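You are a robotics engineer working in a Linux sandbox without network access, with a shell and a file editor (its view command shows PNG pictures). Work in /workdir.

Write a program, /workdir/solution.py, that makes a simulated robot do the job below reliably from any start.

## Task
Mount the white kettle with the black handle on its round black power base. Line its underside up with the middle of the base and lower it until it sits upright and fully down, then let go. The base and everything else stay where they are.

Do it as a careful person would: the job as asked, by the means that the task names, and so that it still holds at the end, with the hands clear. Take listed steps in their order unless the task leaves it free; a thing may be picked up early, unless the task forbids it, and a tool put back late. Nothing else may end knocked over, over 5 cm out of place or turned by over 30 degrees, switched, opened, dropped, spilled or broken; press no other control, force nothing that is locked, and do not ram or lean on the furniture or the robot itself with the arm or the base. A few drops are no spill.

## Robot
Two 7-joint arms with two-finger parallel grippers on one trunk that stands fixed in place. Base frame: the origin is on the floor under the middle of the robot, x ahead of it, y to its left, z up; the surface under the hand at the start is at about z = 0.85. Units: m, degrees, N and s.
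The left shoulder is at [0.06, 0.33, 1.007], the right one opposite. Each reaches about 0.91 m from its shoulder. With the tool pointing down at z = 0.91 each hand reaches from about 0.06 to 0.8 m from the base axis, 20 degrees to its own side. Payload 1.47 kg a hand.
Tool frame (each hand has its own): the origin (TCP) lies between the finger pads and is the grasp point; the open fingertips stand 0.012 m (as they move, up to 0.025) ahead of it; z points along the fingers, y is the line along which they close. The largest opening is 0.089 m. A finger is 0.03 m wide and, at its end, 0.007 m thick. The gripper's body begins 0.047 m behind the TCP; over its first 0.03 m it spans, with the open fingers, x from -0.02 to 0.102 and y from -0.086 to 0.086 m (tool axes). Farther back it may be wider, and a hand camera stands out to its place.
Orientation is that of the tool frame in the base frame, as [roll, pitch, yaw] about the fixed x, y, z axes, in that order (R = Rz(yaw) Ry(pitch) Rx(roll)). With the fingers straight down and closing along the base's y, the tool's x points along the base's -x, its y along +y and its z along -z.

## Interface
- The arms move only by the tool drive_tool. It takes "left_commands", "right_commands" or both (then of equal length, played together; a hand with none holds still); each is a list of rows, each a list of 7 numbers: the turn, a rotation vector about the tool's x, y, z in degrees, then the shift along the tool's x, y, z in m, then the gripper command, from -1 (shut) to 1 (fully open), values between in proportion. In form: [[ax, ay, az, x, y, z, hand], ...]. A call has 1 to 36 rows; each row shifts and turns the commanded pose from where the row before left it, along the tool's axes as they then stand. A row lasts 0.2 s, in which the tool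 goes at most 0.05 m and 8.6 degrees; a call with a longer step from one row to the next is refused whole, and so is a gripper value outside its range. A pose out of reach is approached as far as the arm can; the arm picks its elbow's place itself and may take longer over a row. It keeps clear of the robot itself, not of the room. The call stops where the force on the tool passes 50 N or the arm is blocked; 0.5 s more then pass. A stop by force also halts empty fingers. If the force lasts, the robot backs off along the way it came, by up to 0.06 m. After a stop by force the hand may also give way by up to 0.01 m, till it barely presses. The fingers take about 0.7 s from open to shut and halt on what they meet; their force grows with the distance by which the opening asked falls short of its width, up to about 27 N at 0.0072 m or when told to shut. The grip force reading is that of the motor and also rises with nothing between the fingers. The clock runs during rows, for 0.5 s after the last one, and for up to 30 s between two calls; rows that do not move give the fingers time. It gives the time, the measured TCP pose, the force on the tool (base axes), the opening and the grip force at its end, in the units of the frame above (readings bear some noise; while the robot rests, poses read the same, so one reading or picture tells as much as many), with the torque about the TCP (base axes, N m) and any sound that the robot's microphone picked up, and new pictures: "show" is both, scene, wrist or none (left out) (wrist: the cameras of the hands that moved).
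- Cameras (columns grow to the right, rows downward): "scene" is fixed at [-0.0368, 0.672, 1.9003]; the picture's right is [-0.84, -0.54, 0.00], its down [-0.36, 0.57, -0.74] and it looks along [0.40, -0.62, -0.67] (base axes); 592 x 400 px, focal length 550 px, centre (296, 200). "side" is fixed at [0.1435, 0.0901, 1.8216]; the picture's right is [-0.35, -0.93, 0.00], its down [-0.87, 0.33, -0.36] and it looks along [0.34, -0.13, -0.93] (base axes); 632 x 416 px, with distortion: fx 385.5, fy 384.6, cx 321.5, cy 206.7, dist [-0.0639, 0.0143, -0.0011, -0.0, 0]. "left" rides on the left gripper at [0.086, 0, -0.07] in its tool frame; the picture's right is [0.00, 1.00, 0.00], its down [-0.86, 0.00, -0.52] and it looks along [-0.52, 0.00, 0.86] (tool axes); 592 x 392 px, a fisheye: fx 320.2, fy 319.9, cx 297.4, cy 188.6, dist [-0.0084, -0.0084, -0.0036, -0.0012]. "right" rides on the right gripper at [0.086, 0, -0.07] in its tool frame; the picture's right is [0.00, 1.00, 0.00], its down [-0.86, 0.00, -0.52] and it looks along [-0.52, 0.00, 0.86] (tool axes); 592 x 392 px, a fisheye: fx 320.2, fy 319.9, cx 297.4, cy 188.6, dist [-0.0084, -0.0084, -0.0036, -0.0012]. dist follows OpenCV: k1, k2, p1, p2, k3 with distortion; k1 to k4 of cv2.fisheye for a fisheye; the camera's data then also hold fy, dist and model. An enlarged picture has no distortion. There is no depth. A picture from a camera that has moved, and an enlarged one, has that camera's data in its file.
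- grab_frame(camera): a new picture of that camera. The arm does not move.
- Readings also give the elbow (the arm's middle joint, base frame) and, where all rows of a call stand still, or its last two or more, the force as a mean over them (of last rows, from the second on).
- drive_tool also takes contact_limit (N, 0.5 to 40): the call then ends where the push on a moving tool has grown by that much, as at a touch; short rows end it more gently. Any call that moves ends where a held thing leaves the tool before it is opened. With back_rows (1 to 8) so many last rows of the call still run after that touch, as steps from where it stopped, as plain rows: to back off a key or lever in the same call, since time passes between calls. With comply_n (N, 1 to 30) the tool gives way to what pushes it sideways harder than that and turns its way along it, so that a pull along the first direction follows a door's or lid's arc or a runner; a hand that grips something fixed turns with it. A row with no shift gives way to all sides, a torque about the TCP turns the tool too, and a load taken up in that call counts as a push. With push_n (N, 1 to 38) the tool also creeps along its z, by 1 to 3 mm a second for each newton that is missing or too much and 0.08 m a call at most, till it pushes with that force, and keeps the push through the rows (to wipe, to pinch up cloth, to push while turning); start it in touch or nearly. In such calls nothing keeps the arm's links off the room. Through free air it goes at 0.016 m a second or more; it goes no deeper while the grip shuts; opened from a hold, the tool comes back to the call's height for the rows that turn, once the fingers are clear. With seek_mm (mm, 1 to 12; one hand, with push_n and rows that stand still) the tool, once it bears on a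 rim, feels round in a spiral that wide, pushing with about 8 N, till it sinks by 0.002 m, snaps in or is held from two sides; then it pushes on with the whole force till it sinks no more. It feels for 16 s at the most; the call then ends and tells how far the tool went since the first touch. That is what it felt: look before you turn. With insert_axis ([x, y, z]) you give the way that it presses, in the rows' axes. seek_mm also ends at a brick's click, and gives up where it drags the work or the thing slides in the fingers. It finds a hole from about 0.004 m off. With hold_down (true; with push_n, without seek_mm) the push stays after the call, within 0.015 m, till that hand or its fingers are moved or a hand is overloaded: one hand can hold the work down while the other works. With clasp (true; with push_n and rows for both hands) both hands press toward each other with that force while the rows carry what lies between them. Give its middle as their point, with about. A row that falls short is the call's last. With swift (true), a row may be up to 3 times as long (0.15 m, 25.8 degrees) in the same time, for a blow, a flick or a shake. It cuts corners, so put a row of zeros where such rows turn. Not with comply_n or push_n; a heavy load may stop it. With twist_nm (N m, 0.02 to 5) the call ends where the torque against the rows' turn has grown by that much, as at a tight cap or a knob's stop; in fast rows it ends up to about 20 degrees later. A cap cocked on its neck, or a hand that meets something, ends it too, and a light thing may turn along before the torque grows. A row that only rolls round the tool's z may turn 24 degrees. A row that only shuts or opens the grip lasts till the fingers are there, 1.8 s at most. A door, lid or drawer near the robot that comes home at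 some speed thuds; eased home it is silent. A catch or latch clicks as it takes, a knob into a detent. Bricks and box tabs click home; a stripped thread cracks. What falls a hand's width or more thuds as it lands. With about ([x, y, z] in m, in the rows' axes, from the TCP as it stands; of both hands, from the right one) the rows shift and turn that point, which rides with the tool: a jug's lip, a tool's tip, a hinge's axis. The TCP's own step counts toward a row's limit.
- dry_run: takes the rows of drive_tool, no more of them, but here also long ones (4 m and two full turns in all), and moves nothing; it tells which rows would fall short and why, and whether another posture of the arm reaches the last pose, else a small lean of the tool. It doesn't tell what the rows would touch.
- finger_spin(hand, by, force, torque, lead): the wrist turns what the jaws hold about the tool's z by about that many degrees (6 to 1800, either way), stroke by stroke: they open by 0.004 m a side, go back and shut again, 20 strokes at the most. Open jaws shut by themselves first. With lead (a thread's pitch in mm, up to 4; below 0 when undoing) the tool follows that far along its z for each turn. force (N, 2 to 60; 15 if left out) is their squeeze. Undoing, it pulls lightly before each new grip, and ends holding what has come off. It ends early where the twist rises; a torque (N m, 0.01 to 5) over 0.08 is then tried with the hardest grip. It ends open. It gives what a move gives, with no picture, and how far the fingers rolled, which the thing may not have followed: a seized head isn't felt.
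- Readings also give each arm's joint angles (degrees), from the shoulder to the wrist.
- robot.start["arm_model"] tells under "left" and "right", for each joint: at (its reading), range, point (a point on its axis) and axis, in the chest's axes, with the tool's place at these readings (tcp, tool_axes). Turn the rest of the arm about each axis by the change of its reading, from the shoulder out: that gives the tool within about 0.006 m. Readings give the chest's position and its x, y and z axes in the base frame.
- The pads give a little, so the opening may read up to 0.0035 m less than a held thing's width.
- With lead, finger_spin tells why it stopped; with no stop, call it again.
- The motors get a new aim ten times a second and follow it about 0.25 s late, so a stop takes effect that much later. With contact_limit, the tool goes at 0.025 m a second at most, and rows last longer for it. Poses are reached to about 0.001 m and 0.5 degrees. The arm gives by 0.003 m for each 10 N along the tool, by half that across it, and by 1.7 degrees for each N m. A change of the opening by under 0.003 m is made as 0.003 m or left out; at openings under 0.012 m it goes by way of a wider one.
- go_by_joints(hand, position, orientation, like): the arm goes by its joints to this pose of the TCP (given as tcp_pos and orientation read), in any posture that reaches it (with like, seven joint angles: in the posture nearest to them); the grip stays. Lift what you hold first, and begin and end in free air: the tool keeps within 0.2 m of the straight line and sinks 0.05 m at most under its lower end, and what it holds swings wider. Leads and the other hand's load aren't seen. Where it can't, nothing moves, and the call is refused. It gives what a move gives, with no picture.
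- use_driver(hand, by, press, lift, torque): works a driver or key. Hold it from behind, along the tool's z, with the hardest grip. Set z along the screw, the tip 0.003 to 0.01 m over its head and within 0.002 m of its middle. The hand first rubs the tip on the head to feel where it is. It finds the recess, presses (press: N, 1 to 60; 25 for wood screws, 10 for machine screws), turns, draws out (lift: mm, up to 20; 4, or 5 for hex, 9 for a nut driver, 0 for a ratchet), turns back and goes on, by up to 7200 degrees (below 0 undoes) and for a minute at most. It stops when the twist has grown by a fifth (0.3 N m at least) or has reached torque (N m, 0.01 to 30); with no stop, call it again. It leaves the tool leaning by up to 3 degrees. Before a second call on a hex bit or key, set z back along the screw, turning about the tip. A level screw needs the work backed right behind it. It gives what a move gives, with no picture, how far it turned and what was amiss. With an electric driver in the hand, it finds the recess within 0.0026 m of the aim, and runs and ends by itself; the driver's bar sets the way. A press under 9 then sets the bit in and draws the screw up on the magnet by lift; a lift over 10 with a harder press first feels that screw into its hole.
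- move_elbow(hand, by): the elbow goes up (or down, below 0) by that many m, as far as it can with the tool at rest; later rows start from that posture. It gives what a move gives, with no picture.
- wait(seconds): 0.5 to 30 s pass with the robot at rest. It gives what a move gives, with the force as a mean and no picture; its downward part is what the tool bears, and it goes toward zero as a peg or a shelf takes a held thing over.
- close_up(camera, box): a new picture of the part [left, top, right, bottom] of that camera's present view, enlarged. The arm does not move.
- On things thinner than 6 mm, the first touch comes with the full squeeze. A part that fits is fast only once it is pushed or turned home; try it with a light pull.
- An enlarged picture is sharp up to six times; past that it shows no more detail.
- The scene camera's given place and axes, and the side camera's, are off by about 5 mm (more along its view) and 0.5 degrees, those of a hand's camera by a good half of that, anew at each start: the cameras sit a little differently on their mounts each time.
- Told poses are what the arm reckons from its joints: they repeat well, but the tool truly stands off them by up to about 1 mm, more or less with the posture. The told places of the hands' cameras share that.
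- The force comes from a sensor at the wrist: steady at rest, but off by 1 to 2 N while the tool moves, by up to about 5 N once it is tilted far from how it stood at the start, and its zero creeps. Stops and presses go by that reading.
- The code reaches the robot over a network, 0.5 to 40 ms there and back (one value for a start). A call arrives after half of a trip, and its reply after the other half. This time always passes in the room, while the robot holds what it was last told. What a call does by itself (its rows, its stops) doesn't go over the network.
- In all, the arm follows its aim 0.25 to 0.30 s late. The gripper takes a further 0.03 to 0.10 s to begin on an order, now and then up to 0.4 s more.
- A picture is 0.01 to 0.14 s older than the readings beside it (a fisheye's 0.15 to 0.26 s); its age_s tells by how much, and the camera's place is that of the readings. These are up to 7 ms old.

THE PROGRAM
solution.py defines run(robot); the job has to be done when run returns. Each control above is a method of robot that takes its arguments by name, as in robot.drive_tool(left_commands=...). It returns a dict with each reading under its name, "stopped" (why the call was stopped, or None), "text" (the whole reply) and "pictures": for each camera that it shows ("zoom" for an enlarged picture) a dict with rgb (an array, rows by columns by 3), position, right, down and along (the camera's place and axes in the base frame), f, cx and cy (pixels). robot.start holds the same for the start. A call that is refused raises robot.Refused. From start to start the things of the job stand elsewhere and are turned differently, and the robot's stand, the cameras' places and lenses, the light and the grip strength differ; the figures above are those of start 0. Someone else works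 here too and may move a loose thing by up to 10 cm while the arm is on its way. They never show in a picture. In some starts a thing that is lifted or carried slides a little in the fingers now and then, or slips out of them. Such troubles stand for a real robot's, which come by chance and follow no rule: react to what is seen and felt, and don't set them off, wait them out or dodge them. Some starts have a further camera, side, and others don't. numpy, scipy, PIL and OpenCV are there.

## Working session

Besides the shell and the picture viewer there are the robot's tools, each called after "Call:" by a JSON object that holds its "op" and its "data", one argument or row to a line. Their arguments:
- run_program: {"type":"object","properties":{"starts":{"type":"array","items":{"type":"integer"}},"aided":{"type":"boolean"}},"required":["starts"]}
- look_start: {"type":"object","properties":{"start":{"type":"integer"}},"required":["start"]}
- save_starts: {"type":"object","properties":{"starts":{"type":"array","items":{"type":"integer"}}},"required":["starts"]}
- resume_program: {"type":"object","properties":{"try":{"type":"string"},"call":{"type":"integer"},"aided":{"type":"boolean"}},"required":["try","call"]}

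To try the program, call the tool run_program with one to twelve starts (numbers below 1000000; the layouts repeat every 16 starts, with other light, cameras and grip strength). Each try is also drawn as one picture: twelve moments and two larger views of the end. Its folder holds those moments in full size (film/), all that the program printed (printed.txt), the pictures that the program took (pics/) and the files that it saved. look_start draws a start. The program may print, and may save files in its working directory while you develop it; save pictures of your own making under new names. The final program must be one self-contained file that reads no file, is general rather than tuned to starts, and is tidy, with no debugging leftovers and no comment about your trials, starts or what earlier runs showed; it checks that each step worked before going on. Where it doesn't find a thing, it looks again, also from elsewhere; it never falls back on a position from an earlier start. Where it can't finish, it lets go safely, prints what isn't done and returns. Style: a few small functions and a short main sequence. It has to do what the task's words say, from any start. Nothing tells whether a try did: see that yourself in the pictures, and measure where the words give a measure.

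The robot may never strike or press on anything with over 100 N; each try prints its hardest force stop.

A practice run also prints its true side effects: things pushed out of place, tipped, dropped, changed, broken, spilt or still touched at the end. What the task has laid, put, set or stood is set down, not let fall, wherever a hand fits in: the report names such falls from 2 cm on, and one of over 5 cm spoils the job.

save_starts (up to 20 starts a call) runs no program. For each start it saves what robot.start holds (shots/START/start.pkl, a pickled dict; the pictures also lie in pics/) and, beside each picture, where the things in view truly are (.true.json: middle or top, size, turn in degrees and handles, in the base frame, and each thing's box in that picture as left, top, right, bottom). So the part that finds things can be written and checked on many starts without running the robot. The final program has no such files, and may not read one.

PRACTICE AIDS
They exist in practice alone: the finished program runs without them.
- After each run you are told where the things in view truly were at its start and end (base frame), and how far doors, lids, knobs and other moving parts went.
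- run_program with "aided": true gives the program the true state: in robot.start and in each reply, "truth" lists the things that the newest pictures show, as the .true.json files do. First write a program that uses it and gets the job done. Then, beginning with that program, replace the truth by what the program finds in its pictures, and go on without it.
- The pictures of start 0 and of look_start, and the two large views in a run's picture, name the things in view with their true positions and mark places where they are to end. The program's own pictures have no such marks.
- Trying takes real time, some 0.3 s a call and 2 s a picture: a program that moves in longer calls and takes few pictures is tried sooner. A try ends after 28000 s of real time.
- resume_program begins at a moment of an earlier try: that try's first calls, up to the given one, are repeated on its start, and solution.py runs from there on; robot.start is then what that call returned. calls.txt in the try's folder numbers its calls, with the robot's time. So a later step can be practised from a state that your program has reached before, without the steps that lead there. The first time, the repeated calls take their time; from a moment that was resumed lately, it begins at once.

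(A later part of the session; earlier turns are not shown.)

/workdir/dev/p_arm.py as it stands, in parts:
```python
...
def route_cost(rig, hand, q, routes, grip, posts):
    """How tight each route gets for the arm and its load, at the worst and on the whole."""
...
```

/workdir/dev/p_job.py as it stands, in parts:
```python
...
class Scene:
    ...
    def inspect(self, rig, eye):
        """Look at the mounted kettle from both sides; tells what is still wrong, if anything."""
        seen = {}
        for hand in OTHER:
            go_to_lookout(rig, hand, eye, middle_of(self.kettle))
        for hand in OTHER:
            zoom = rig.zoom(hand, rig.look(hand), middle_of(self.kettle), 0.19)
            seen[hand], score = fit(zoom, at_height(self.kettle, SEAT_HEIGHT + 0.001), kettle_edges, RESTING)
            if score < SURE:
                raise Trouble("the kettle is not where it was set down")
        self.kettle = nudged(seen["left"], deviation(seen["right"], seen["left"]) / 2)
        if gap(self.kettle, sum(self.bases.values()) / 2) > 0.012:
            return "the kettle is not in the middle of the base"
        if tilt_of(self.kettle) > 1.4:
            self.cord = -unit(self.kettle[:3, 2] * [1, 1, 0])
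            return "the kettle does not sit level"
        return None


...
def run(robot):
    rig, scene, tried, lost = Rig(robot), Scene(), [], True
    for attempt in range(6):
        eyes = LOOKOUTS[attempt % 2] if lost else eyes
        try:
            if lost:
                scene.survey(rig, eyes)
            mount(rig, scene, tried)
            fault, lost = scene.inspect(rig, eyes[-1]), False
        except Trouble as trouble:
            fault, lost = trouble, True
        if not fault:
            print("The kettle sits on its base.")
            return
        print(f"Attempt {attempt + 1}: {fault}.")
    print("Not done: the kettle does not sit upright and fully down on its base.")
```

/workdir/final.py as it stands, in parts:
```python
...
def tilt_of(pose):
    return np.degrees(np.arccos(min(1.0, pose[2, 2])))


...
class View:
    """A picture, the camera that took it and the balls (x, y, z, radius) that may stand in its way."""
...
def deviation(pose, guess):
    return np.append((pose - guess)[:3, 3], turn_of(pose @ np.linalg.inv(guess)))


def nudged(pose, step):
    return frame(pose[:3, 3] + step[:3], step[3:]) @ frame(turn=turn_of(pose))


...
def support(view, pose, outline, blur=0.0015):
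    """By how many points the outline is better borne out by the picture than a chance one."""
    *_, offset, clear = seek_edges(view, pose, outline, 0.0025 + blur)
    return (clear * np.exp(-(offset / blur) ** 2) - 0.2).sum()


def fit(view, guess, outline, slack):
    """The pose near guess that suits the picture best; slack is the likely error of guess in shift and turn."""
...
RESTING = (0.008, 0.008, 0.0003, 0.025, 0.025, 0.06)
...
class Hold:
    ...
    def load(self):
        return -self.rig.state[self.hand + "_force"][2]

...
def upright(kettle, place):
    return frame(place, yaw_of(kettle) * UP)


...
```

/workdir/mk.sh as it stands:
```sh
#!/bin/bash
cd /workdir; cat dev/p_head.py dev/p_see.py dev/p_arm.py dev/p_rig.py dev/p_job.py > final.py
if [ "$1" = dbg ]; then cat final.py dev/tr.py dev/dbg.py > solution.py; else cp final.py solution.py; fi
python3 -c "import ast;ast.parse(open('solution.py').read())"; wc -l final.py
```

Call:
{"op": "run_program", "data": {
  "starts": [15,28,30,1,3,6,13,4,11,12],
  "aided": true
}}

```text
start 15: the program ran to its end; ended at 178 s after 110 calls; force stops 0; side effects: none; picture: runs/026_start15/film.png
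truly, at the start (base frame, m): kettle middle [0.447, 0.084, 0.948], turned 0.0 degrees; kettle base top [0.844, 0.04, 0.867], turned -1.0 degrees; kettle lid middle [0.419, 0.084, 1.049], turned to -0.0 degrees (shut 0.0, open 82.0); kettle switch middle [0.472, -0.013, 0.872], turned to -0.0 degrees (shut 0.0, open 14.0); measuring jug middle [0.598, -0.165, 0.922], turned -90.0 degrees; rice bowl middle [0.615, 0.315, 0.884], turned -90.0 degrees; electric pot heat dial middle [0.693, -0.33, 0.902], turned to 210.0 degrees (shut 210.0, open 0.0); saucer middle [0.665, 0.167, 0.86], turned -90.0 degrees
truly, at the end (base frame, m): kettle middle [0.849, 0.01, 0.964], turned -79.0 degrees; kettle base top [0.844, 0.04, 0.867], turned -1.0 degrees
truly, parts that move: kettle lid turns from 0 (shut) to 82 (open) degrees: -0 at the start, -0 to -0 on the way, -0 at the end; kettle switch turns from 0 (shut) to 14 (open) degrees: -0 at the start, -0 to -0 on the way, 0 at the end; electric pot heat dial turns from 210 (shut) to 0 (open) degrees: 210 at the start, 210 to 210 on the way, 210 at the end; kitchen scale tare button slides from 0 (shut) to 2 (open) mm: -0 at the start, -0 to -0 on the way, -0 at the end
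survey e[ 2 -8  0] 0.6 0 [6, 14] 3 cord None
 ! approach the kettle has been moved K-B [-483  109    0] tilt 0.0 yaw 5 -10
Attempt 1: the kettle has been moved.
survey e[ 1 -9  0] 0.7 0 [6, 14] 3 cord None
approach right side 1.0 dip 38 cost 0.46 e[-5  0  0] 0.3 0 70
   ha 115 e[-3  5  2] 0.4 -0 K-B [-477  106   28] tilt 4.0 yaw 5 F [ 0  0 -9] 25 est 487
   ha 97 e[-7  2  1] 0.5 0 K-B [-189   68   41] tilt 3.4 yaw -40 F [ 0  0 -9] 23 est 201
carry 0.4/-84 0.3/-86 0.3/-79 0.2/-81 0.1/-80 0.1/-79
   re 124 e[-8  2  0] 0.1 -0 K-B [ 0  1 16] tilt 0.0 yaw -79 F [ 0  0 -7] 23 est 2
inspect None 0.8 [129, 81] [3, 1] K-B [-1  0 16] tilt 0.0 yaw -79
The kettle sits on its base.
time 178.2

start 28: the program ran to its end; ended at 173 s after 133 calls; force stops 0; side effects: none; picture: runs/026_start28/film.png
truly, at the start (base frame, m): kettle middle [0.319, 0.116, 0.948], turned -83.0 degrees; kettle base top [0.81, 0.02, 0.867], turned -154.0 degrees; kettle lid middle [0.316, 0.144, 1.049], turned to -0.0 degrees (shut 0.0, open 82.0); electric pot lid middle [0.723, -0.33, 1.065], turned -90.0 degrees; electric pot heat dial middle [0.593, -0.33, 0.902], turned to 210.0 degrees (shut 210.0, open 0.0); electric pot middle [0.723, -0.33, 0.945], turned -90.0 degrees; measuring jug middle [0.498, -0.165, 0.922], turned -90.0 degrees; kettle switch middle [0.226, 0.081, 0.872], turned to 0.0 degrees (shut 0.0, open 14.0); rice bowl middle [0.515, 0.315, 0.884], turned -90.0 degrees; saucer middle [0.565, 0.167, 0.86], turned -90.0 degrees; electric pot plug middle [0.888, -0.13, 0.965], turned -90.0 degrees; electric pot cord middle [0.847, -0.167, 0.872]; kitchen scale tare button middle [0.675, 0.221, 0.869], slid to -0.0 (shut 0.0, open 0.002)
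truly, at the end (base frame, m): kettle middle [0.78, 0.008, 0.964], turned -156.0 degrees; kettle base top [0.81, 0.014, 0.867], turned -150.0 degrees; electric pot lid middle [0.723, -0.33, 1.065], turned -90.0 degrees
truly, parts that move: kettle lid turns from 0 (shut) to 82 (open) degrees: -0 at the start, -0 to -0 on the way, -0 at the end; electric pot heat dial turns from 210 (shut) to 0 (open) degrees: 210 at the start, 210 to 210 on the way, 210 at the end; kettle switch turns from 0 (shut) to 14 (open) degrees: 0 at the start, 0 to 0 on the way, 0 at the end; kitchen scale tare button slides from 0 (shut) to 2 (open) mm: -0 at the start, -0 to -0 on the way, -0 at the end
survey e[-1 -3  0] 0.1 -0 [8, 10] 3 cord -10
approach left side 1.0 dip 45 cost 0.69 e[ 3 -1  0] 0.5 -0 72
carry 0.7/-158 0.4/-158 0.4/-172 0.2/-149 0.0/-160 0.0/-159
   re 84 e[-5 -5 -1] 0.7 0 K-B [-34   0  22] tilt 4.7 yaw -158 F [ 0  0 -5] 23 est 32
   re 89 e[-4 -5 -1] 0.5 0 K-B [-4  0 17] tilt 0.9 yaw -154 F [-10   0  -3] 24 est 1
   re 89 e[-5 -5 -1] 0.4 0 K-B [-2  4 17] tilt 0.8 yaw -154 F [-10   0  -4] 24 est 1
inspect None 0.6 [122, 110] [5, 2] K-B [-2  7 16] tilt 0.0 yaw -156
The kettle sits on its base.
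time 172.9

start 30: the program ran to its end; ended at 172 s after 139 calls; force stops 0; side effects: none; picture: runs/026_start30/film.png
truly, at the start (base frame, m): kettle middle [0.33, 0.005, 0.948], turned -18.0 degrees; kettle base top [0.859, -0.003, 0.867], turned -158.0 degrees; kettle lid middle [0.303, 0.014, 1.049], turned to -0.0 degrees (shut 0.0, open 82.0); kettle switch middle [0.323, -0.094, 0.872], turned to -0.0 degrees (shut 0.0, open 14.0); measuring jug middle [0.548, -0.165, 0.922], turned -90.0 degrees; saucer middle [0.615, 0.167, 0.86], turned -90.0 degrees; rice bowl middle [0.565, 0.315, 0.884], turned -90.0 degrees; electric pot heat dial middle [0.643, -0.33, 0.902], turned to 210.0 degrees (shut 210.0, open 0.0); kitchen scale tare button middle [0.725, 0.221, 0.869], slid to -0.0 (shut 0.0, open 0.002)
truly, at the end (base frame, m): kettle middle [0.84, 0.019, 0.965], turned 116.0 degrees; kettle base top [0.86, -0.007, 0.867], turned -152.0 degrees
truly, parts that move: kettle lid turns from 0 (shut) to 82 (open) degrees: -0 at the start, -0 to -0 on the way, -0 at the end; kettle switch turns from 0 (shut) to 14 (open) degrees: -0 at the start, -0 to -0 on the way, 0 at the end; electric pot heat dial turns from 210 (shut) to 0 (open) degrees: 210 at the start, 210 to 210 on the way, 210 at the end; kitchen scale tare button slides from 0 (shut) to 2 (open) mm: -0 at the start, -0 to -0 on the way, -0 at the end
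survey e[-4  1  0] 0.4 0 [3, 9] 3 cord -20
approach left side -1.0 dip 45 cost 0.83 e[3 0 0] 0.5 0 73
carry 0.6/122 0.4/114 0.3/114 0.2/118 0.1/118 0.0/118 0.0/118
   re 95 e[-6  1  0] 0.4 0 K-B [-32   9  22] tilt 4.4 yaw 114 F [-1  1 -4] 23 est 31
   re 98 e[-6  1 -1] 0.6 -0 K-B [-5  0 17] tilt 0.0 yaw 111 F [-10  11  -2] 24 est 1
   re 98 e[-5  1  0] 0.3 0 K-B [-3  1 16] tilt 0.0 yaw 110 F [-9  9 -4] 24 est 3
inspect None 0.9 [114, 107] [12, 7] K-B [-6 -1 17] tilt 0.0 yaw 116
The kettle sits on its base.
time 172.3

start 1: the program ran to its end; ended at 138 s after 86 calls; force stops 0; side effects: none; picture: runs/026_start1/film.png
truly, at the start (base frame, m): kettle middle [0.3, 0.052, 0.948], turned -94.0 degrees; kettle base top [0.74, 0.028, 0.867], turned -90.0 degrees; kettle lid middle [0.302, 0.079, 1.049], turned to -0.0 degrees (shut 0.0, open 82.0); kettle switch middle [0.202, 0.034, 0.872], turned to -0.0 degrees (shut 0.0, open 14.0); measuring jug middle [0.548, -0.165, 0.922], turned -90.0 degrees; rice bowl middle [0.565, 0.315, 0.884], turned -90.0 degrees; saucer middle [0.615, 0.167, 0.86], turned -90.0 degrees; electric pot heat dial middle [0.643, -0.33, 0.902], turned to 210.0 degrees (shut 210.0, open 0.0); kitchen scale tare button middle [0.725, 0.221, 0.869], slid to -0.0 (shut 0.0, open 0.002)
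truly, at the end (base frame, m): kettle middle [0.706, 0.039, 0.964], turned 166.0 degrees; kettle base top [0.74, 0.028, 0.867], turned -90.0 degrees
truly, parts that move: kettle lid turns from 0 (shut) to 82 (open) degrees: -0 at the start, -0 to -0 on the way, -0 at the end; kettle switch turns from 0 (shut) to 14 (open) degrees: -0 at the start, -0 to -0 on the way, 0 at the end; electric pot heat dial turns from 210 (shut) to 0 (open) degrees: 210 at the start, 210 to 210 on the way, 210 at the end; kitchen scale tare button slides from 0 (shut) to 2 (open) mm: -0 at the start, -0 to -0 on the way, -0 at the end
survey e[-1 -4  0] 0.7 -0 [7, 10] 3 cord None
approach right side -1.0 dip 30 cost 0.34 e[-3  0  0] 0.5 0 77
carry 0.3/140 0.2/151 0.2/142 0.1/151 0.0/167 0.1/166
   re 104 e[ 1  4 -1] 0.9 0 K-B [-5  3 17] tilt 0.5 yaw 166 F [ 0  2 -7] 23 est 2
inspect None 0.6 [114, 98] [3, 6] K-B [-4  3 16] tilt 0.0 yaw 166
The kettle sits on its base.
time 138.4

start 3: the program ran to its end; ended at 159 s after 101 calls; force stops 0; side effects: none; picture: runs/026_start3/film.png
truly, at the start (base frame, m): kettle middle [0.324, -0.01, 0.948], turned -101.0 degrees; kettle base top [0.815, -0.024, 0.869], turned -126.0 degrees; kettle lid middle [0.33, 0.018, 1.049], turned to -0.0 degrees (shut 0.0, open 82.0); measuring jug middle [0.548, -0.215, 0.922], turned -90.0 degrees; kettle switch middle [0.225, -0.015, 0.872], turned to -0.0 degrees (shut 0.0, open 14.0); rice bowl middle [0.565, 0.265, 0.884], turned -90.0 degrees; saucer middle [0.615, 0.117, 0.86], turned -90.0 degrees; electric pot heat dial middle [0.643, -0.38, 0.902], turned to 210.0 degrees (shut 210.0, open 0.0)
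truly, at the end (base frame, m): kettle middle [0.787, -0.029, 0.964], turned -164.0 degrees; kettle base top [0.815, -0.024, 0.867], turned -126.0 degrees
truly, parts that move: kettle lid turns from 0 (shut) to 82 (open) degrees: -0 at the start, -0 to -0 on the way, -0 at the end; kettle switch turns from 0 (shut) to 14 (open) degrees: -0 at the start, -0 to -0 on the way, 0 at the end; electric pot heat dial turns from 210 (shut) to 0 (open) degrees: 210 at the start, 210 to 210 on the way, 210 at the end; kitchen scale tare button slides from 0 (shut) to 2 (open) mm: -0 at the start, -0 to -0 on the way, -0 at the end
survey e[5 1 0] 0.5 -0 [5, 12] 3 cord None
approach left side 1.0 dip 45 cost 0.33 e[ 1 -4  0] 0.3 -0 59
carry 0.2/-161 0.2/-161 0.2/-158 0.2/-157 0.1/-163 0.2/-163
   re 65 e[15  5 -5] 0.9 -1 K-B [ 8  8 22] tilt 0.9 yaw -163 F [-2 -2 -6] 23 est 16
   re 73 e[ 8 -1  0] 0.4 -1 K-B [-2  0 16] tilt 0.0 yaw -163 F [ 0  0 -6] 23 est 8
   re 75 e[9 1 0] 0.3 0 K-B [ 3  3 16] tilt 0.0 yaw -164 F [-1 -1 -6] 23 est 2
inspect None 0.7 [119, 96] [9, 3] K-B [ 2  3 16] tilt 0.0 yaw -164
The kettle sits on its base.
time 158.5

start 6: the program ran to its end; ended at 138 s after 87 calls; force stops 0; side effects: none; picture: runs/026_start6/film.png
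truly, at the start (base frame, m): kettle middle [0.317, 0.101, 0.948], turned 83.0 degrees; kettle base top [0.692, -0.036, 0.867], turned -19.0 degrees; kettle lid middle [0.313, 0.073, 1.049], turned to -0.0 degrees (shut 0.0, open 82.0); kettle switch middle [0.416, 0.113, 0.872], turned to -0.0 degrees (shut 0.0, open 14.0); rice bowl middle [0.515, 0.315, 0.884], turned -90.0 degrees; measuring jug middle [0.498, -0.165, 0.922], turned -90.0 degrees; saucer middle [0.565, 0.167, 0.86], turned -90.0 degrees; kitchen scale tare button middle [0.675, 0.221, 0.869], slid to -0.0 (shut 0.0, open 0.002); electric pot heat dial middle [0.593, -0.33, 0.902], turned to 210.0 degrees (shut 210.0, open 0.0); ramekin middle [0.648, 0.475, 0.901], turned -90.0 degrees; teaspoon middle [0.485, 0.555, 0.857], turned -68.0 degrees; electric pot lid middle [0.723, -0.33, 1.065], turned -90.0 degrees; kitchen scale middle [0.765, 0.27, 0.859], turned -94.0 degrees; kettle base middle [0.692, -0.036, 0.861], turned -19.0 degrees
truly, at the end (base frame, m): kettle middle [0.68, -0.009, 0.964], turned 117.0 degrees; electric pot lid middle [0.723, -0.33, 1.065], turned -90.0 degrees
truly, parts that move: kettle lid turns from 0 (shut) to 82 (open) degrees: -0 at the start, -0 to -0 on the way, -0 at the end; kettle switch turns from 0 (shut) to 14 (open) degrees: -0 at the start, -0 to -0 on the way, 0 at the end; kitchen scale tare button slides from 0 (shut) to 2 (open) mm: -0 at the start, -0 to -0 on the way, -0 at the end; electric pot heat dial turns from 210 (shut) to 0 (open) degrees: 210 at the start, 210 to 210 on the way, 210 at the end
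survey e[4 4 0] 0.4 0 [7, 4] 3 cord None
approach right side -1.0 dip 38 cost 0.3 e[2 5 0] 0.8 0 53
carry 0.2/132 0.1/133 0.1/117 0.0/117 0.0/118
   re 83 e[ 5  5 -1] 0.8 0 K-B [ 5 -4 17] tilt 0.5 yaw 117 F [-2  3 -5] 23 est 4
   re 81 e[ 5  5 -1] 1.0 0 K-B [ 3 -2 17] tilt 1.0 yaw 117 F [-1  2 -4] 23 est 1
inspect None 0.4 [132, 114] [2, 6] K-B [ 2 -1 16] tilt 0.0 yaw 117
The kettle sits on its base.
time 138.3

start 13: the program ran to its end; ended at 146 s after 93 calls; force stops 0; side effects: none; picture: runs/026_start13/film.png
truly, at the start (base frame, m): kettle middle [0.28, 0.128, 0.948], turned 35.0 degrees; kettle base top [0.69, 0.078, 0.867], turned -90.0 degrees; kettle lid middle [0.257, 0.112, 1.049], turned to -0.0 degrees (shut 0.0, open 82.0); measuring jug middle [0.498, -0.115, 0.922], turned -90.0 degrees; electric pot lid middle [0.723, -0.28, 1.065], turned -90.0 degrees; electric pot heat dial middle [0.593, -0.28, 0.902], turned to 210.0 degrees (shut 210.0, open 0.0); kettle switch middle [0.355, 0.063, 0.872], turned to -0.0 degrees (shut 0.0, open 14.0); electric pot middle [0.723, -0.28, 0.945], turned -90.0 degrees; kettle base middle [0.69, 0.078, 0.861], turned -90.0 degrees; rice bowl middle [0.515, 0.365, 0.884], turned -90.0 degrees; saucer middle [0.565, 0.217, 0.86], turned -90.0 degrees; electric pot plug middle [0.888, -0.08, 0.965], turned -90.0 degrees
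truly, at the end (base frame, m): kettle middle [0.689, 0.047, 0.964], turned -84.0 degrees; kettle base top [0.69, 0.078, 0.867], turned -90.0 degrees
truly, parts that move: kettle lid turns from 0 (shut) to 82 (open) degrees: -0 at the start, -0 to -0 on the way, -0 at the end; electric pot heat dial turns from 210 (shut) to 0 (open) degrees: 210 at the start, 210 to 210 on the way, 210 at the end; kettle switch turns from 0 (shut) to 14 (open) degrees: -0 at the start, -0 to -0 on the way, 0 at the end; kitchen scale tare button slides from 0 (shut) to 2 (open) mm: -0 at the start, -0 to -0 on the way, -0 at the end
survey e[-2  2  0] 0.1 0 [11, 6] 3 cord None
approach left side 1.0 dip 38 cost 0.52 e[1 4 0] 0.2 -0 80
carry 0.6/-74 0.6/-80 0.5/-79 0.4/-80 0.3/-84 0.3/-83 0.4/-83
   re 47 e[ 0  6 -1] 0.2 1 K-B [-4  0 17] tilt 0.5 yaw -83 F [-1  1 -7] 23 est 2
inspect None 0.4 [106, 105] [8, 5] K-B [-4  0 16] tilt 0.0 yaw -84
The kettle sits on its base.
time 146.4

start 4: the program ran to its end; ended at 177 s after 136 calls; force stops 0; side effects: none; picture: runs/026_start4/film.png
truly, at the start (base frame, m): kettle middle [0.325, 0.141, 0.948], turned -171.0 degrees; kettle base top [0.833, 0.059, 0.867], turned 48.0 degrees; kettle lid middle [0.353, 0.145, 1.049], turned to -0.0 degrees (shut 0.0, open 82.0); measuring jug middle [0.548, -0.115, 0.922], turned -90.0 degrees; kettle switch middle [0.286, 0.233, 0.872], turned to -0.0 degrees (shut 0.0, open 14.0); electric pot heat dial middle [0.643, -0.28, 0.902], turned to 210.0 degrees (shut 210.0, open 0.0); rice bowl middle [0.565, 0.365, 0.884], turned -90.0 degrees; saucer middle [0.615, 0.217, 0.86], turned -90.0 degrees
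truly, at the end (base frame, m): kettle middle [0.81, 0.077, 0.964], turned 134.0 degrees; kettle base top [0.832, 0.06, 0.867], turned 48.0 degrees
truly, parts that move: kettle lid turns from 0 (shut) to 82 (open) degrees: -0 at the start, -0 to -0 on the way, -0 at the end; kettle switch turns from 0 (shut) to 14 (open) degrees: -0 at the start, -0 to -0 on the way, 0 at the end; electric pot heat dial turns from 210 (shut) to 0 (open) degrees: 210 at the start, 210 to 210 on the way, 210 at the end; kitchen scale tare button slides from 0 (shut) to 2 (open) mm: -0 at the start, -0 to -0 on the way, -0 at the end
survey e[-1  0  0] 0.1 -0 [5, 14] 3 cord 95
approach left side -1.0 dip 30 cost 0.27 e[-3  1  0] 0.7 -0 85
   ha 58 e[1 0 5] 0.4 -1 K-B [-183   50   30] tilt 1.3 yaw 162 F [ -2  -2 -10] 23 est 194
carry 0.2/130 0.1/130 0.1/127 0.1/133 0.0/134 0.0/136
   re 60 e[ 8 11 -2] 1.0 1 K-B [ 15 -24  25] tilt 7.0 yaw 136 F [-2 -1 -6] 23 est 27
   re 72 e[ 8 11 -3] 0.8 0 K-B [-4 -6 19] tilt 1.9 yaw 133 F [-2 -4 -6] 23 est 5
   re 69 e[ 8 13 -3] 0.9 -0 K-B [-5 -6 19] tilt 2.6 yaw 132 F [-2 -4 -7] 23 est 5
inspect None 0.7 [120, 77] [3, 10] K-B [ 0 -5 16] tilt 0.0 yaw 134
The kettle sits on its base.
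time 177.4

start 11: the program ran to its end; ended at 173 s after 134 calls; force stops 0; side effects: none; picture: runs/026_start11/film.png
truly, at the start (base frame, m): kettle middle [0.408, 0.135, 0.948], turned -54.0 degrees; kettle base top [0.9, 0.081, 0.867], turned -164.0 degrees; kettle lid middle [0.392, 0.158, 1.049], turned to -0.0 degrees (shut 0.0, open 82.0); electric pot heat dial middle [0.693, -0.28, 0.902], turned to 210.0 degrees (shut 210.0, open 0.0); electric pot lid middle [0.823, -0.28, 1.065], turned -90.0 degrees; kettle switch middle [0.344, 0.058, 0.872], turned to -0.0 degrees (shut 0.0, open 14.0); measuring jug middle [0.598, -0.115, 0.922], turned -90.0 degrees; electric pot middle [0.823, -0.28, 0.945], turned -90.0 degrees; rice bowl middle [0.615, 0.365, 0.884], turned -90.0 degrees; saucer middle [0.665, 0.217, 0.86], turned -90.0 degrees; kitchen scale tare button middle [0.775, 0.271, 0.869], slid to -0.0 (shut 0.0, open 0.002)
truly, at the end (base frame, m): kettle middle [0.887, 0.053, 0.964], turned -121.0 degrees
truly, parts that move: kettle lid turns from 0 (shut) to 82 (open) degrees: -0 at the start, -0 to -0 on the way, -0 at the end; electric pot heat dial turns from 210 (shut) to 0 (open) degrees: 210 at the start, 210 to 210 on the way, 210 at the end; kettle switch turns from 0 (shut) to 14 (open) degrees: -0 at the start, -0 to -0 on the way, 0 at the end; kitchen scale tare button slides from 0 (shut) to 2 (open) mm: -0 at the start, -0 to -0 on the way, -0 at the end
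survey e[-1 -6  0] 0.5 -0 [8, 14] 3 cord -25
approach left side 1.0 dip 38 cost 0.79 e[0 1 0] 0.8 -1 76
   ha 38 e[-2 -4 -8] 0.8 -0 K-B [-94  35  40] tilt 0.4 yaw -99 F [ 0  1 -9] 23 est 97
carry 0.6/-118 0.6/-134 0.5/-111 0.1/-119 0.0/-125 0.0/-126
   re 79 e[-7 -8  0] 1.2 0 K-B [-32   9  22] tilt 5.0 yaw -126 F [ 0  1 -6] 23 est 33
   re 79 e[-7 -8 -1] 0.8 0 K-B [-6  1 17] tilt 0.7 yaw -118 F [-1  2 -6] 23 est 3
   re 81 e[-7 -7 -1] 0.8 0 K-B [-6  1 17] tilt 1.0 yaw -119 F [ 1 -1 -5] 23 est 3
inspect None 1.2 [121, 108] [8, 3] K-B [-4  3 16] tilt 0.0 yaw -121
The kettle sits on its base.
time 173.1

start 12: the program ran to its end; ended at 176 s after 131 calls; force stops 0; side effects: none; picture: runs/026_start12/film.png
truly, at the start (base frame, m): kettle middle [0.319, 0.116, 0.948], turned -84.0 degrees; kettle base top [0.81, 0.02, 0.867], turned -154.0 degrees; kettle lid middle [0.317, 0.144, 1.049], turned to -0.0 degrees (shut 0.0, open 82.0); electric pot heat dial middle [0.593, -0.33, 0.902], turned to 210.0 degrees (shut 210.0, open 0.0); measuring jug middle [0.498, -0.165, 0.922], turned -90.0 degrees; electric pot lid middle [0.723, -0.33, 1.065], turned -90.0 degrees; kettle switch middle [0.226, 0.081, 0.872], turned to 0.0 degrees (shut 0.0, open 14.0); rice bowl middle [0.515, 0.315, 0.884], turned -90.0 degrees; electric pot middle [0.723, -0.33, 0.945], turned -90.0 degrees; saucer middle [0.565, 0.167, 0.86], turned -90.0 degrees; kitchen scale tare button middle [0.675, 0.221, 0.869], slid to -0.0 (shut 0.0, open 0.002)
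truly, at the end (base frame, m): kettle middle [0.797, -0.005, 0.964], turned -111.0 degrees; electric pot lid middle [0.723, -0.33, 1.065], turned -90.0 degrees
truly, parts that move: kettle lid turns from 0 (shut) to 82 (open) degrees: -0 at the start, -0 to -0 on the way, -0 at the end; electric pot heat dial turns from 210 (shut) to 0 (open) degrees: 210 at the start, 210 to 210 on the way, 210 at the end; kettle switch turns from 0 (shut) to 14 (open) degrees: 0 at the start, 0 to 0 on the way, 0 at the end; kitchen scale tare button slides from 0 (shut) to 2 (open) mm: -0 at the start, -0 to -0 on the way, -0 at the end
survey e[ 0 -1  0] 0.2 1 [5, 4] 3 cord -10
approach right side 1.0 dip 38 cost 0.6 e[-1  0  0] 0.3 0 82
carry 0.6/-93 0.6/-98 0.5/-89 0.1/-120 0.0/-122 0.0/-122
   re 101 e[-4  7  0] 1.2 0 K-B [-26   3  22] tilt 4.8 yaw -122 F [-1  1 -5] 23 est 31
   re 78 e[-1  5 -3] 1.5 0 K-B [-17   8  22] tilt 4.6 yaw -115 F [-3  0 -6] 23 est 22
   re 93 e[-2  6 -2] 1.3 0 K-B [-3  1 18] tilt 1.9 yaw -111 F [-10   0  -2] 26 est 7
   re 92 e[-2  6 -2] 1.4 1 K-B [-1  3 18] tilt 1.7 yaw -110 F [-11   0  -2] 27 est 6
inspect None 1.1 [118, 111] [11, 5] K-B [-2  6 16] tilt 0.0 yaw -111
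The kettle sits on its base.
time 175.8
```

```bash
cd /workdir && cat > dev/ins.py <<'E'
import pickle,sys,glob,numpy as np
exec(open('final.py').read())
np.set_printoptions(suppress=True,linewidth=220,precision=1)
for d in sorted(glob.glob('runs/*/fits.pkl')):
    if int(d[5:8])<int(sys.argv[1]): continue
    F=[f for f in pickle.load(open(d,'rb')) if f['by']=='inspect' and f['truth'] is not None]
    for a,b in zip(F[::2],F[1::2]):
        T=a['truth']; out=[]
        for mode in (0,1):
            ps=[]
            for f in (a,b):
                if mode==0: ps.append(f['pose']); continue
                v=View(f['pic'],f['screens']); g=upright(f['guess'],f['guess'][:3,3])
                ps.append(fit(v,g,kettle_edges,RESTING)[0])
            m=nudged(ps[0],deviation(ps[1],ps[0])/2)
            out.append(f'{tilt_of(m):.1f} {np.degrees(deviation(ps[0],T)[3:5])} {np.degrees(deviation(ps[1],T)[3:5])}')
        print(d[5:-9],f'true {tilt_of(T):.1f} z {T[2,3]*1000-850:.0f} guess {tilt_of(a["guess"]):.1f} |',' | '.join(out))
E
python3 dev/ins.py 14
```

```text
016_start16 true 0.0 z 16 guess 0.6 | 0.3 [-0.3 -0.2] [-0.  -0.3] | 0.2 [-0.3 -0.1] [ 0.  -0.3]
016_start22 true 0.0 z 16 guess 1.3 | 0.3 [-0.7 -0.5] [0.5 0.1] | 0.2 [-0.6 -0.4] [0.5 0.1]
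017_start17 true 0.0 z 16 guess 0.7 | 0.2 [-0.4 -0.2] [ 0.3 -0.1] | 0.1 [-0.4 -0.2] [ 0.3 -0.1]
017_start19 true 0.0 z 16 guess 1.2 | 0.7 [ 0.1 -0.4] [ 0.9 -0.6] | 0.7 [ 0.1 -0.4] [ 0.9 -0.5]
017_start20 true 2.4 z 19 guess 0.4 | 2.3 [-0.  -1.1] [0. 0.] | 2.3 [-0.1 -1.1] [0. 0.]
017_start20 true 0.0 z 16 guess 0.8 | 0.7 [-0.4 -1.1] [ 0.5 -0.4] | 0.7 [-0.3 -1. ] [ 0.6 -0.3]
017_start24 true 0.0 z 16 guess 0.5 | 0.2 [0.  0.1] [-0.4 -0.3] | 0.2 [0.  0.1] [-0.4 -0.3]
017_start25 true 0.0 z 16 guess 0.3 | 0.1 [-0.  -0.9] [-0.2  1. ] | 0.1 [-0.  -0.8] [-0.2  1. ]
018_start20 true 2.6 z 19 guess 0.4 | 2.5 [ 0.  -0.6] [-0.3  0.6] | 2.4 [ 0.  -0.6] [-0.3  0.6]
018_start20 true 2.4 z 19 guess 0.9 | 1.9 [-1.8 -1.4] [-0.2  0.1] | 1.9 [-1.7 -1.4] [-0.1  0.1]
018_start20 true 0.0 z 16 guess 0.8 | 0.7 [-0.1 -1. ] [ 0.4 -0.4] | 0.7 [-0.  -0.9] [ 0.4 -0.3]
018_start20 true 0.0 z 16 guess 1.3 | 0.6 [ 0.  -1.1] [ 0.3 -0.2] | 0.7 [ 0.1 -1.1] [ 0.4 -0.2]
018_start27 true 3.8 z 21 guess 0.4 | 2.7 [0.3 0.8] [-1.2  1.2] | 2.7 [0.3 0.8] [-1.2  1.2]
018_start27 true 0.0 z 16 guess 0.1 | 0.8 [0.6 0.4] [0.3 1. ] | 0.8 [0.6 0.4] [0.3 1. ]
018_start28 true 3.2 z 20 guess 0.9 | 3.2 [-0.5  0.1] [-0. -0.] | 3.1 [-0.4  0.2] [-0.1  0.1]
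018_start28 true 0.0 z 16 guess 0.5 | 0.8 [-1.2 -0.6] [ 0.8 -0.8] | 0.8 [-1.2 -0.6] [ 0.8 -0.8]
018_start30 true 3.1 z 20 guess 1.3 | 2.2 [0.6 1.2] [-0.6  0.8] | 2.1 [0.6 1.2] [-0.7  0.8]
022_start20 true 0.0 z 16 guess 0.8 | 0.7 [-0.4 -1.2] [ 0.3 -0.3] | 0.7 [-0.4 -1.1] [ 0.3 -0.3]
022_start27 true 0.0 z 16 guess 0.3 | 0.2 [ 0.2 -0. ] [0.1 0.4] | 0.2 [ 0.2 -0. ] [0.2 0.4]
022_start28 true 0.0 z 16 guess 0.4 | 0.5 [-0.7 -0.6] [ 0.7 -0.4] | 0.5 [-0.7 -0.6] [ 0.7 -0.4]
022_start30 true 0.0 z 17 guess 0.3 | 1.4 [-0.3  1.6] [-0.5  1. ] | 1.4 [-0.3  1.6] [-0.5  1. ]
022_start5 true 0.0 z 16 guess 0.6 | 0.3 [-0.5 -0.3] [ 0.1 -0.1] | 0.3 [-0.5 -0.2] [ 0.2 -0.1]
022_start9 true 0.0 z 16 guess 0.6 | 0.4 [0.2 0.4] [ 0.6 -0.4] | 0.4 [0.2 0.4] [ 0.6 -0.3]
025_start0 true 0.0 z 16 guess 0.9 | 0.5 [-0.6 -0.1] [-0.4  0.1] | 0.5 [-0.6 -0.1] [-0.4  0.1]
025_start10 true 0.0 z 16 guess 0.6 | 0.4 [-0.3 -0.6] [-0.1 -0. ] | 0.4 [-0.3 -0.6] [-0.1 -0. ]
025_start15 true 0.0 z 16 guess 0.4 | 0.6 [-0.4 -0.1] [ 0.8 -1.1] | 0.6 [-0.4 -0.1] [ 0.8 -1.1]
025_start2 true 0.0 z 16 guess 0.1 | 0.6 [0.8 0.3] [ 0.3 -0.1] | 0.6 [0.8 0.3] [ 0.3 -0.1]
025_start25 true 0.0 z 16 guess 1.9 | 0.1 [-0.1 -1. ] [-0.1  0.8] | 0.3 [-0.2 -1. ] [-0.3  1. ]
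025_start28 true 0.0 z 17 guess 0.3 | 0.6 [-0.3  0.4] [0.9 0.7] | 0.6 [-0.3  0.4] [0.9 0.6]
025_start30 true 0.0 z 16 guess 0.4 | 0.5 [0.4 0.7] [0.3 0.1] | 0.6 [0.4 0.7] [0.3 0.1]
025_start8 true 0.0 z 16 guess 0.7 | 0.3 [-0.3 -0.2] [-0.3 -0.1] | 0.3 [-0.3 -0.2] [-0.2 -0.1]
026_start1 true 0.0 z 16 guess 1.3 | 0.6 [-1.  -0.6] [ 1.  -0.6] | 0.4 [-1.  -0.4] [ 1.  -0.5]
026_start11 true 0.0 z 16 guess 0.2 | 1.2 [ 0.6 -0.4] [ 1.5 -0.5] | 1.1 [ 0.6 -0.4] [ 1.5 -0.5]
026_start12 true 0.0 z 16 guess 2.4 | 1.1 [0.9 1.2] [1. 0.] | 1.1 [0.9 1.2] [ 1.  -0.1]
026_start13 true 0.0 z 16 guess 0.8 | 0.4 [-0.7 -0.7] [0.1 0.2] | 0.4 [-0.7 -0.6] [0.1 0.2]
026_start15 true 0.0 z 16 guess 0.1 | 0.8 [-0.3 -0.3] [ 0.7 -1.3] | 0.8 [-0.3 -0.2] [ 0.8 -1.3]
026_start28 true 0.0 z 16 guess 0.7 | 0.6 [-0.8 -0.6] [ 1.  -0.5] | 0.6 [-0.8 -0.7] [ 1.  -0.5]
026_start3 true 0.0 z 16 guess 0.3 | 0.7 [-0.8 -0.8] [-0.2 -0.3] | 0.7 [-0.8 -0.8] [-0.2 -0.3]
026_start30 true 0.0 z 17 guess 0.3 | 0.9 [0.  1.2] [-0.2  0.6] | 0.8 [-0.   1.1] [-0.2  0.6]
026_start4 true 0.0 z 16 guess 1.8 | 0.7 [-0.5 -0.6] [-0.9  1. ] | 0.7 [-0.5 -0.6] [ 0.9 -0.8]
026_start6 true 0.0 z 16 guess 0.1 | 0.4 [0.3 0.3] [ 0.4 -0.2] | 0.4 [0.3 0.3] [ 0.5 -0.2]
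```

```bash
cd /workdir && python3 - <<'E'
def sub(f,a,b):
    s=open(f).read(); assert s.count(a)==1,(f,a,s.count(a)); open(f,'w').write(s.replace(a,b))
J='dev/p_job.py'
sub(J,'tilt_of(self.kettle) > 1.4','tilt_of(self.kettle) > 1.5')
sub(J,'except Trouble as trouble:','except (Trouble, robot.Refused) as trouble:')
E
./mk.sh; awk 'length>120{print FILENAME": "FNR": "length": "$0}' dev/p_*.py; python3 -m pyflakes final.py 2>&1 | head; grep -n -B1 -A1 '^$' final.py | head -0; python3 - <<'E'
import re
s=open('/workdir/final.py').read()
print([s[:m.start()].count('\n') for m in re.finditer(r'\n\n\n\n',s)])
names=re.findall(r'^\s*def (\w+)',s,re.M)+re.findall(r'^([A-Z_]+) =',s,re.M)
print([n for n in names if len(re.findall(r'\b'+n+r'\b',s))<2])
E
```

```text
851 final.py
dev/p_arm.py: 142: 124:     costs = route_cost(rig, hand, q[picks[trials]], routes[:, trials], shaken, posts).reshape(-1, 10).mean(1) + effort[good]
dev/p_see.py: 161: 122:     turn = max(turns, key=lambda t: sum(support(view, pose @ t, kettle_edges, 0.003) for view, pose in zip(views, poses)))
python3.13: No module named pyflakes
[459]
[]
```

View /workdir/runs/026_start28/film.png

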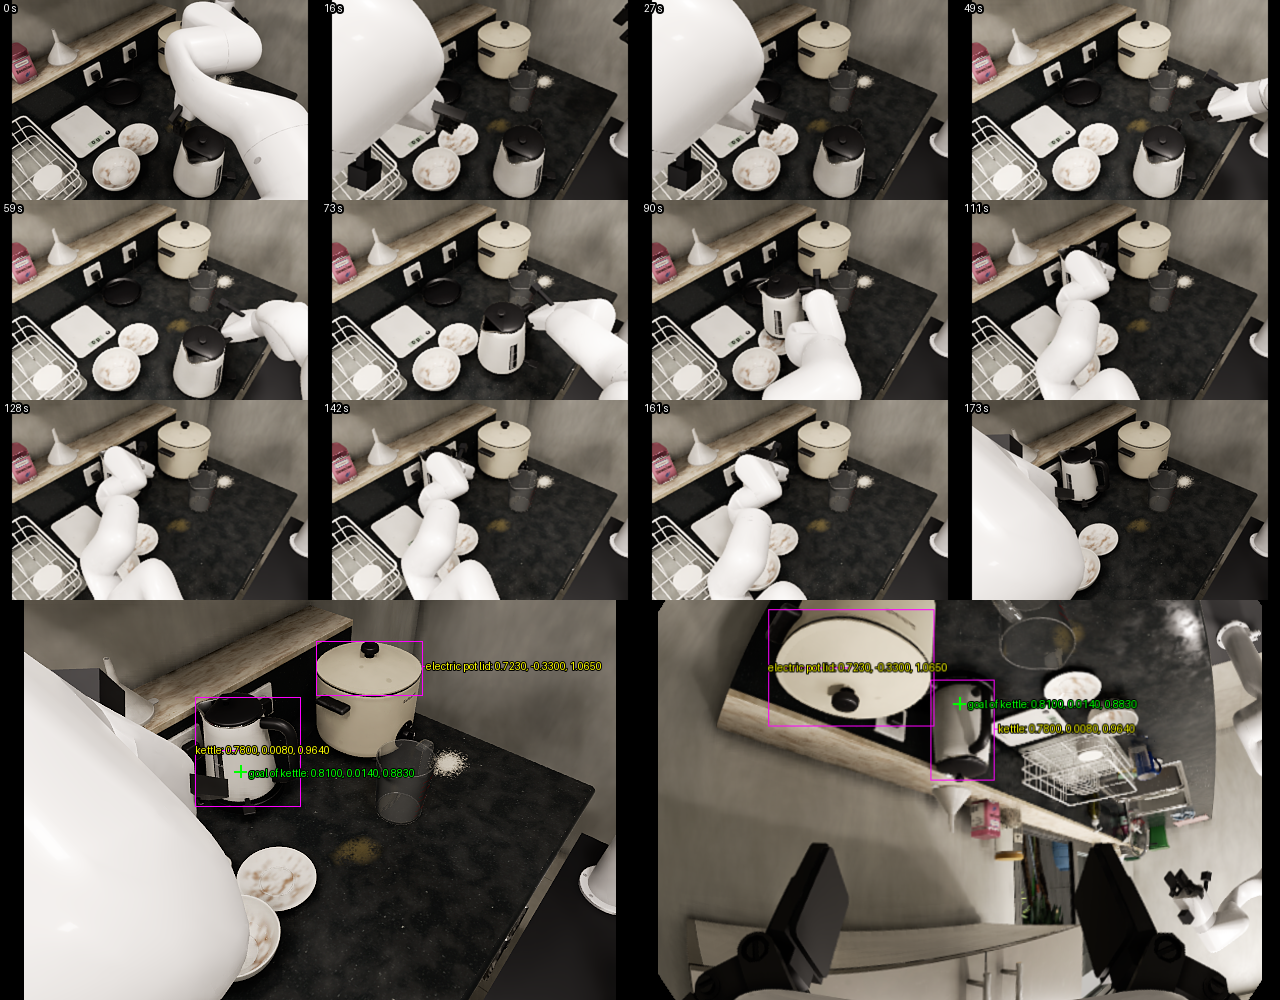

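```bash
cd /workdir && python3 - <<'E'
def sub(f,a,b):
    s=open(f).read(); assert s.count(a)==1,(f,a,s.count(a)); open(f,'w').write(s.replace(a,b))
sub('dev/p_arm.py','''    costs = route_cost(rig, hand, q[picks[trials]], routes[:, trials], shaken, posts).reshape(-1, 10).mean(1) + effort[good]
''','''    costs = route_cost(rig, hand, q[picks[trials]], routes[:, trials], shaken, posts)
    costs = costs.reshape(-1, 10).mean(1) + effort[good]
''')
sub('dev/p_see.py','''    turn = max(turns, key=lambda t: sum(support(view, pose @ t, kettle_edges, 0.003) for view, pose in zip(views, poses)))
''','''    scores = [[support(view, pose @ turn, kettle_edges, 0.003) for turn in turns] for view, pose in zip(views, poses)]
    turn = turns[np.sum(scores, 0).argmax()]
''')
s=open('dev/p_arm.py').read().rstrip('\n')+'\n'; open('dev/p_arm.py','w').write(s)
E
./mk.sh; awk 'length>120{print FILENAME": "FNR": "length": "$0}' final.py; sed -n 455,466p final.py; cmp final.py solution.py
```

```text
852 final.py
    good = np.argsort(cost)[:25]
    good = good[cost[good] < cost.min() + 0.5]
    carry_cost, index, _ = plan_carry(rig, hand, q[good], kettle, base, grip, posts)
    return carry_cost + cost[good[index]], first[good[index]]


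def kettle_post(kettle):
    return (*kettle[:2, 3], 0.09, kettle[2, 3] + 0.22)


# ---------------------------------------------------------------- the robot
```

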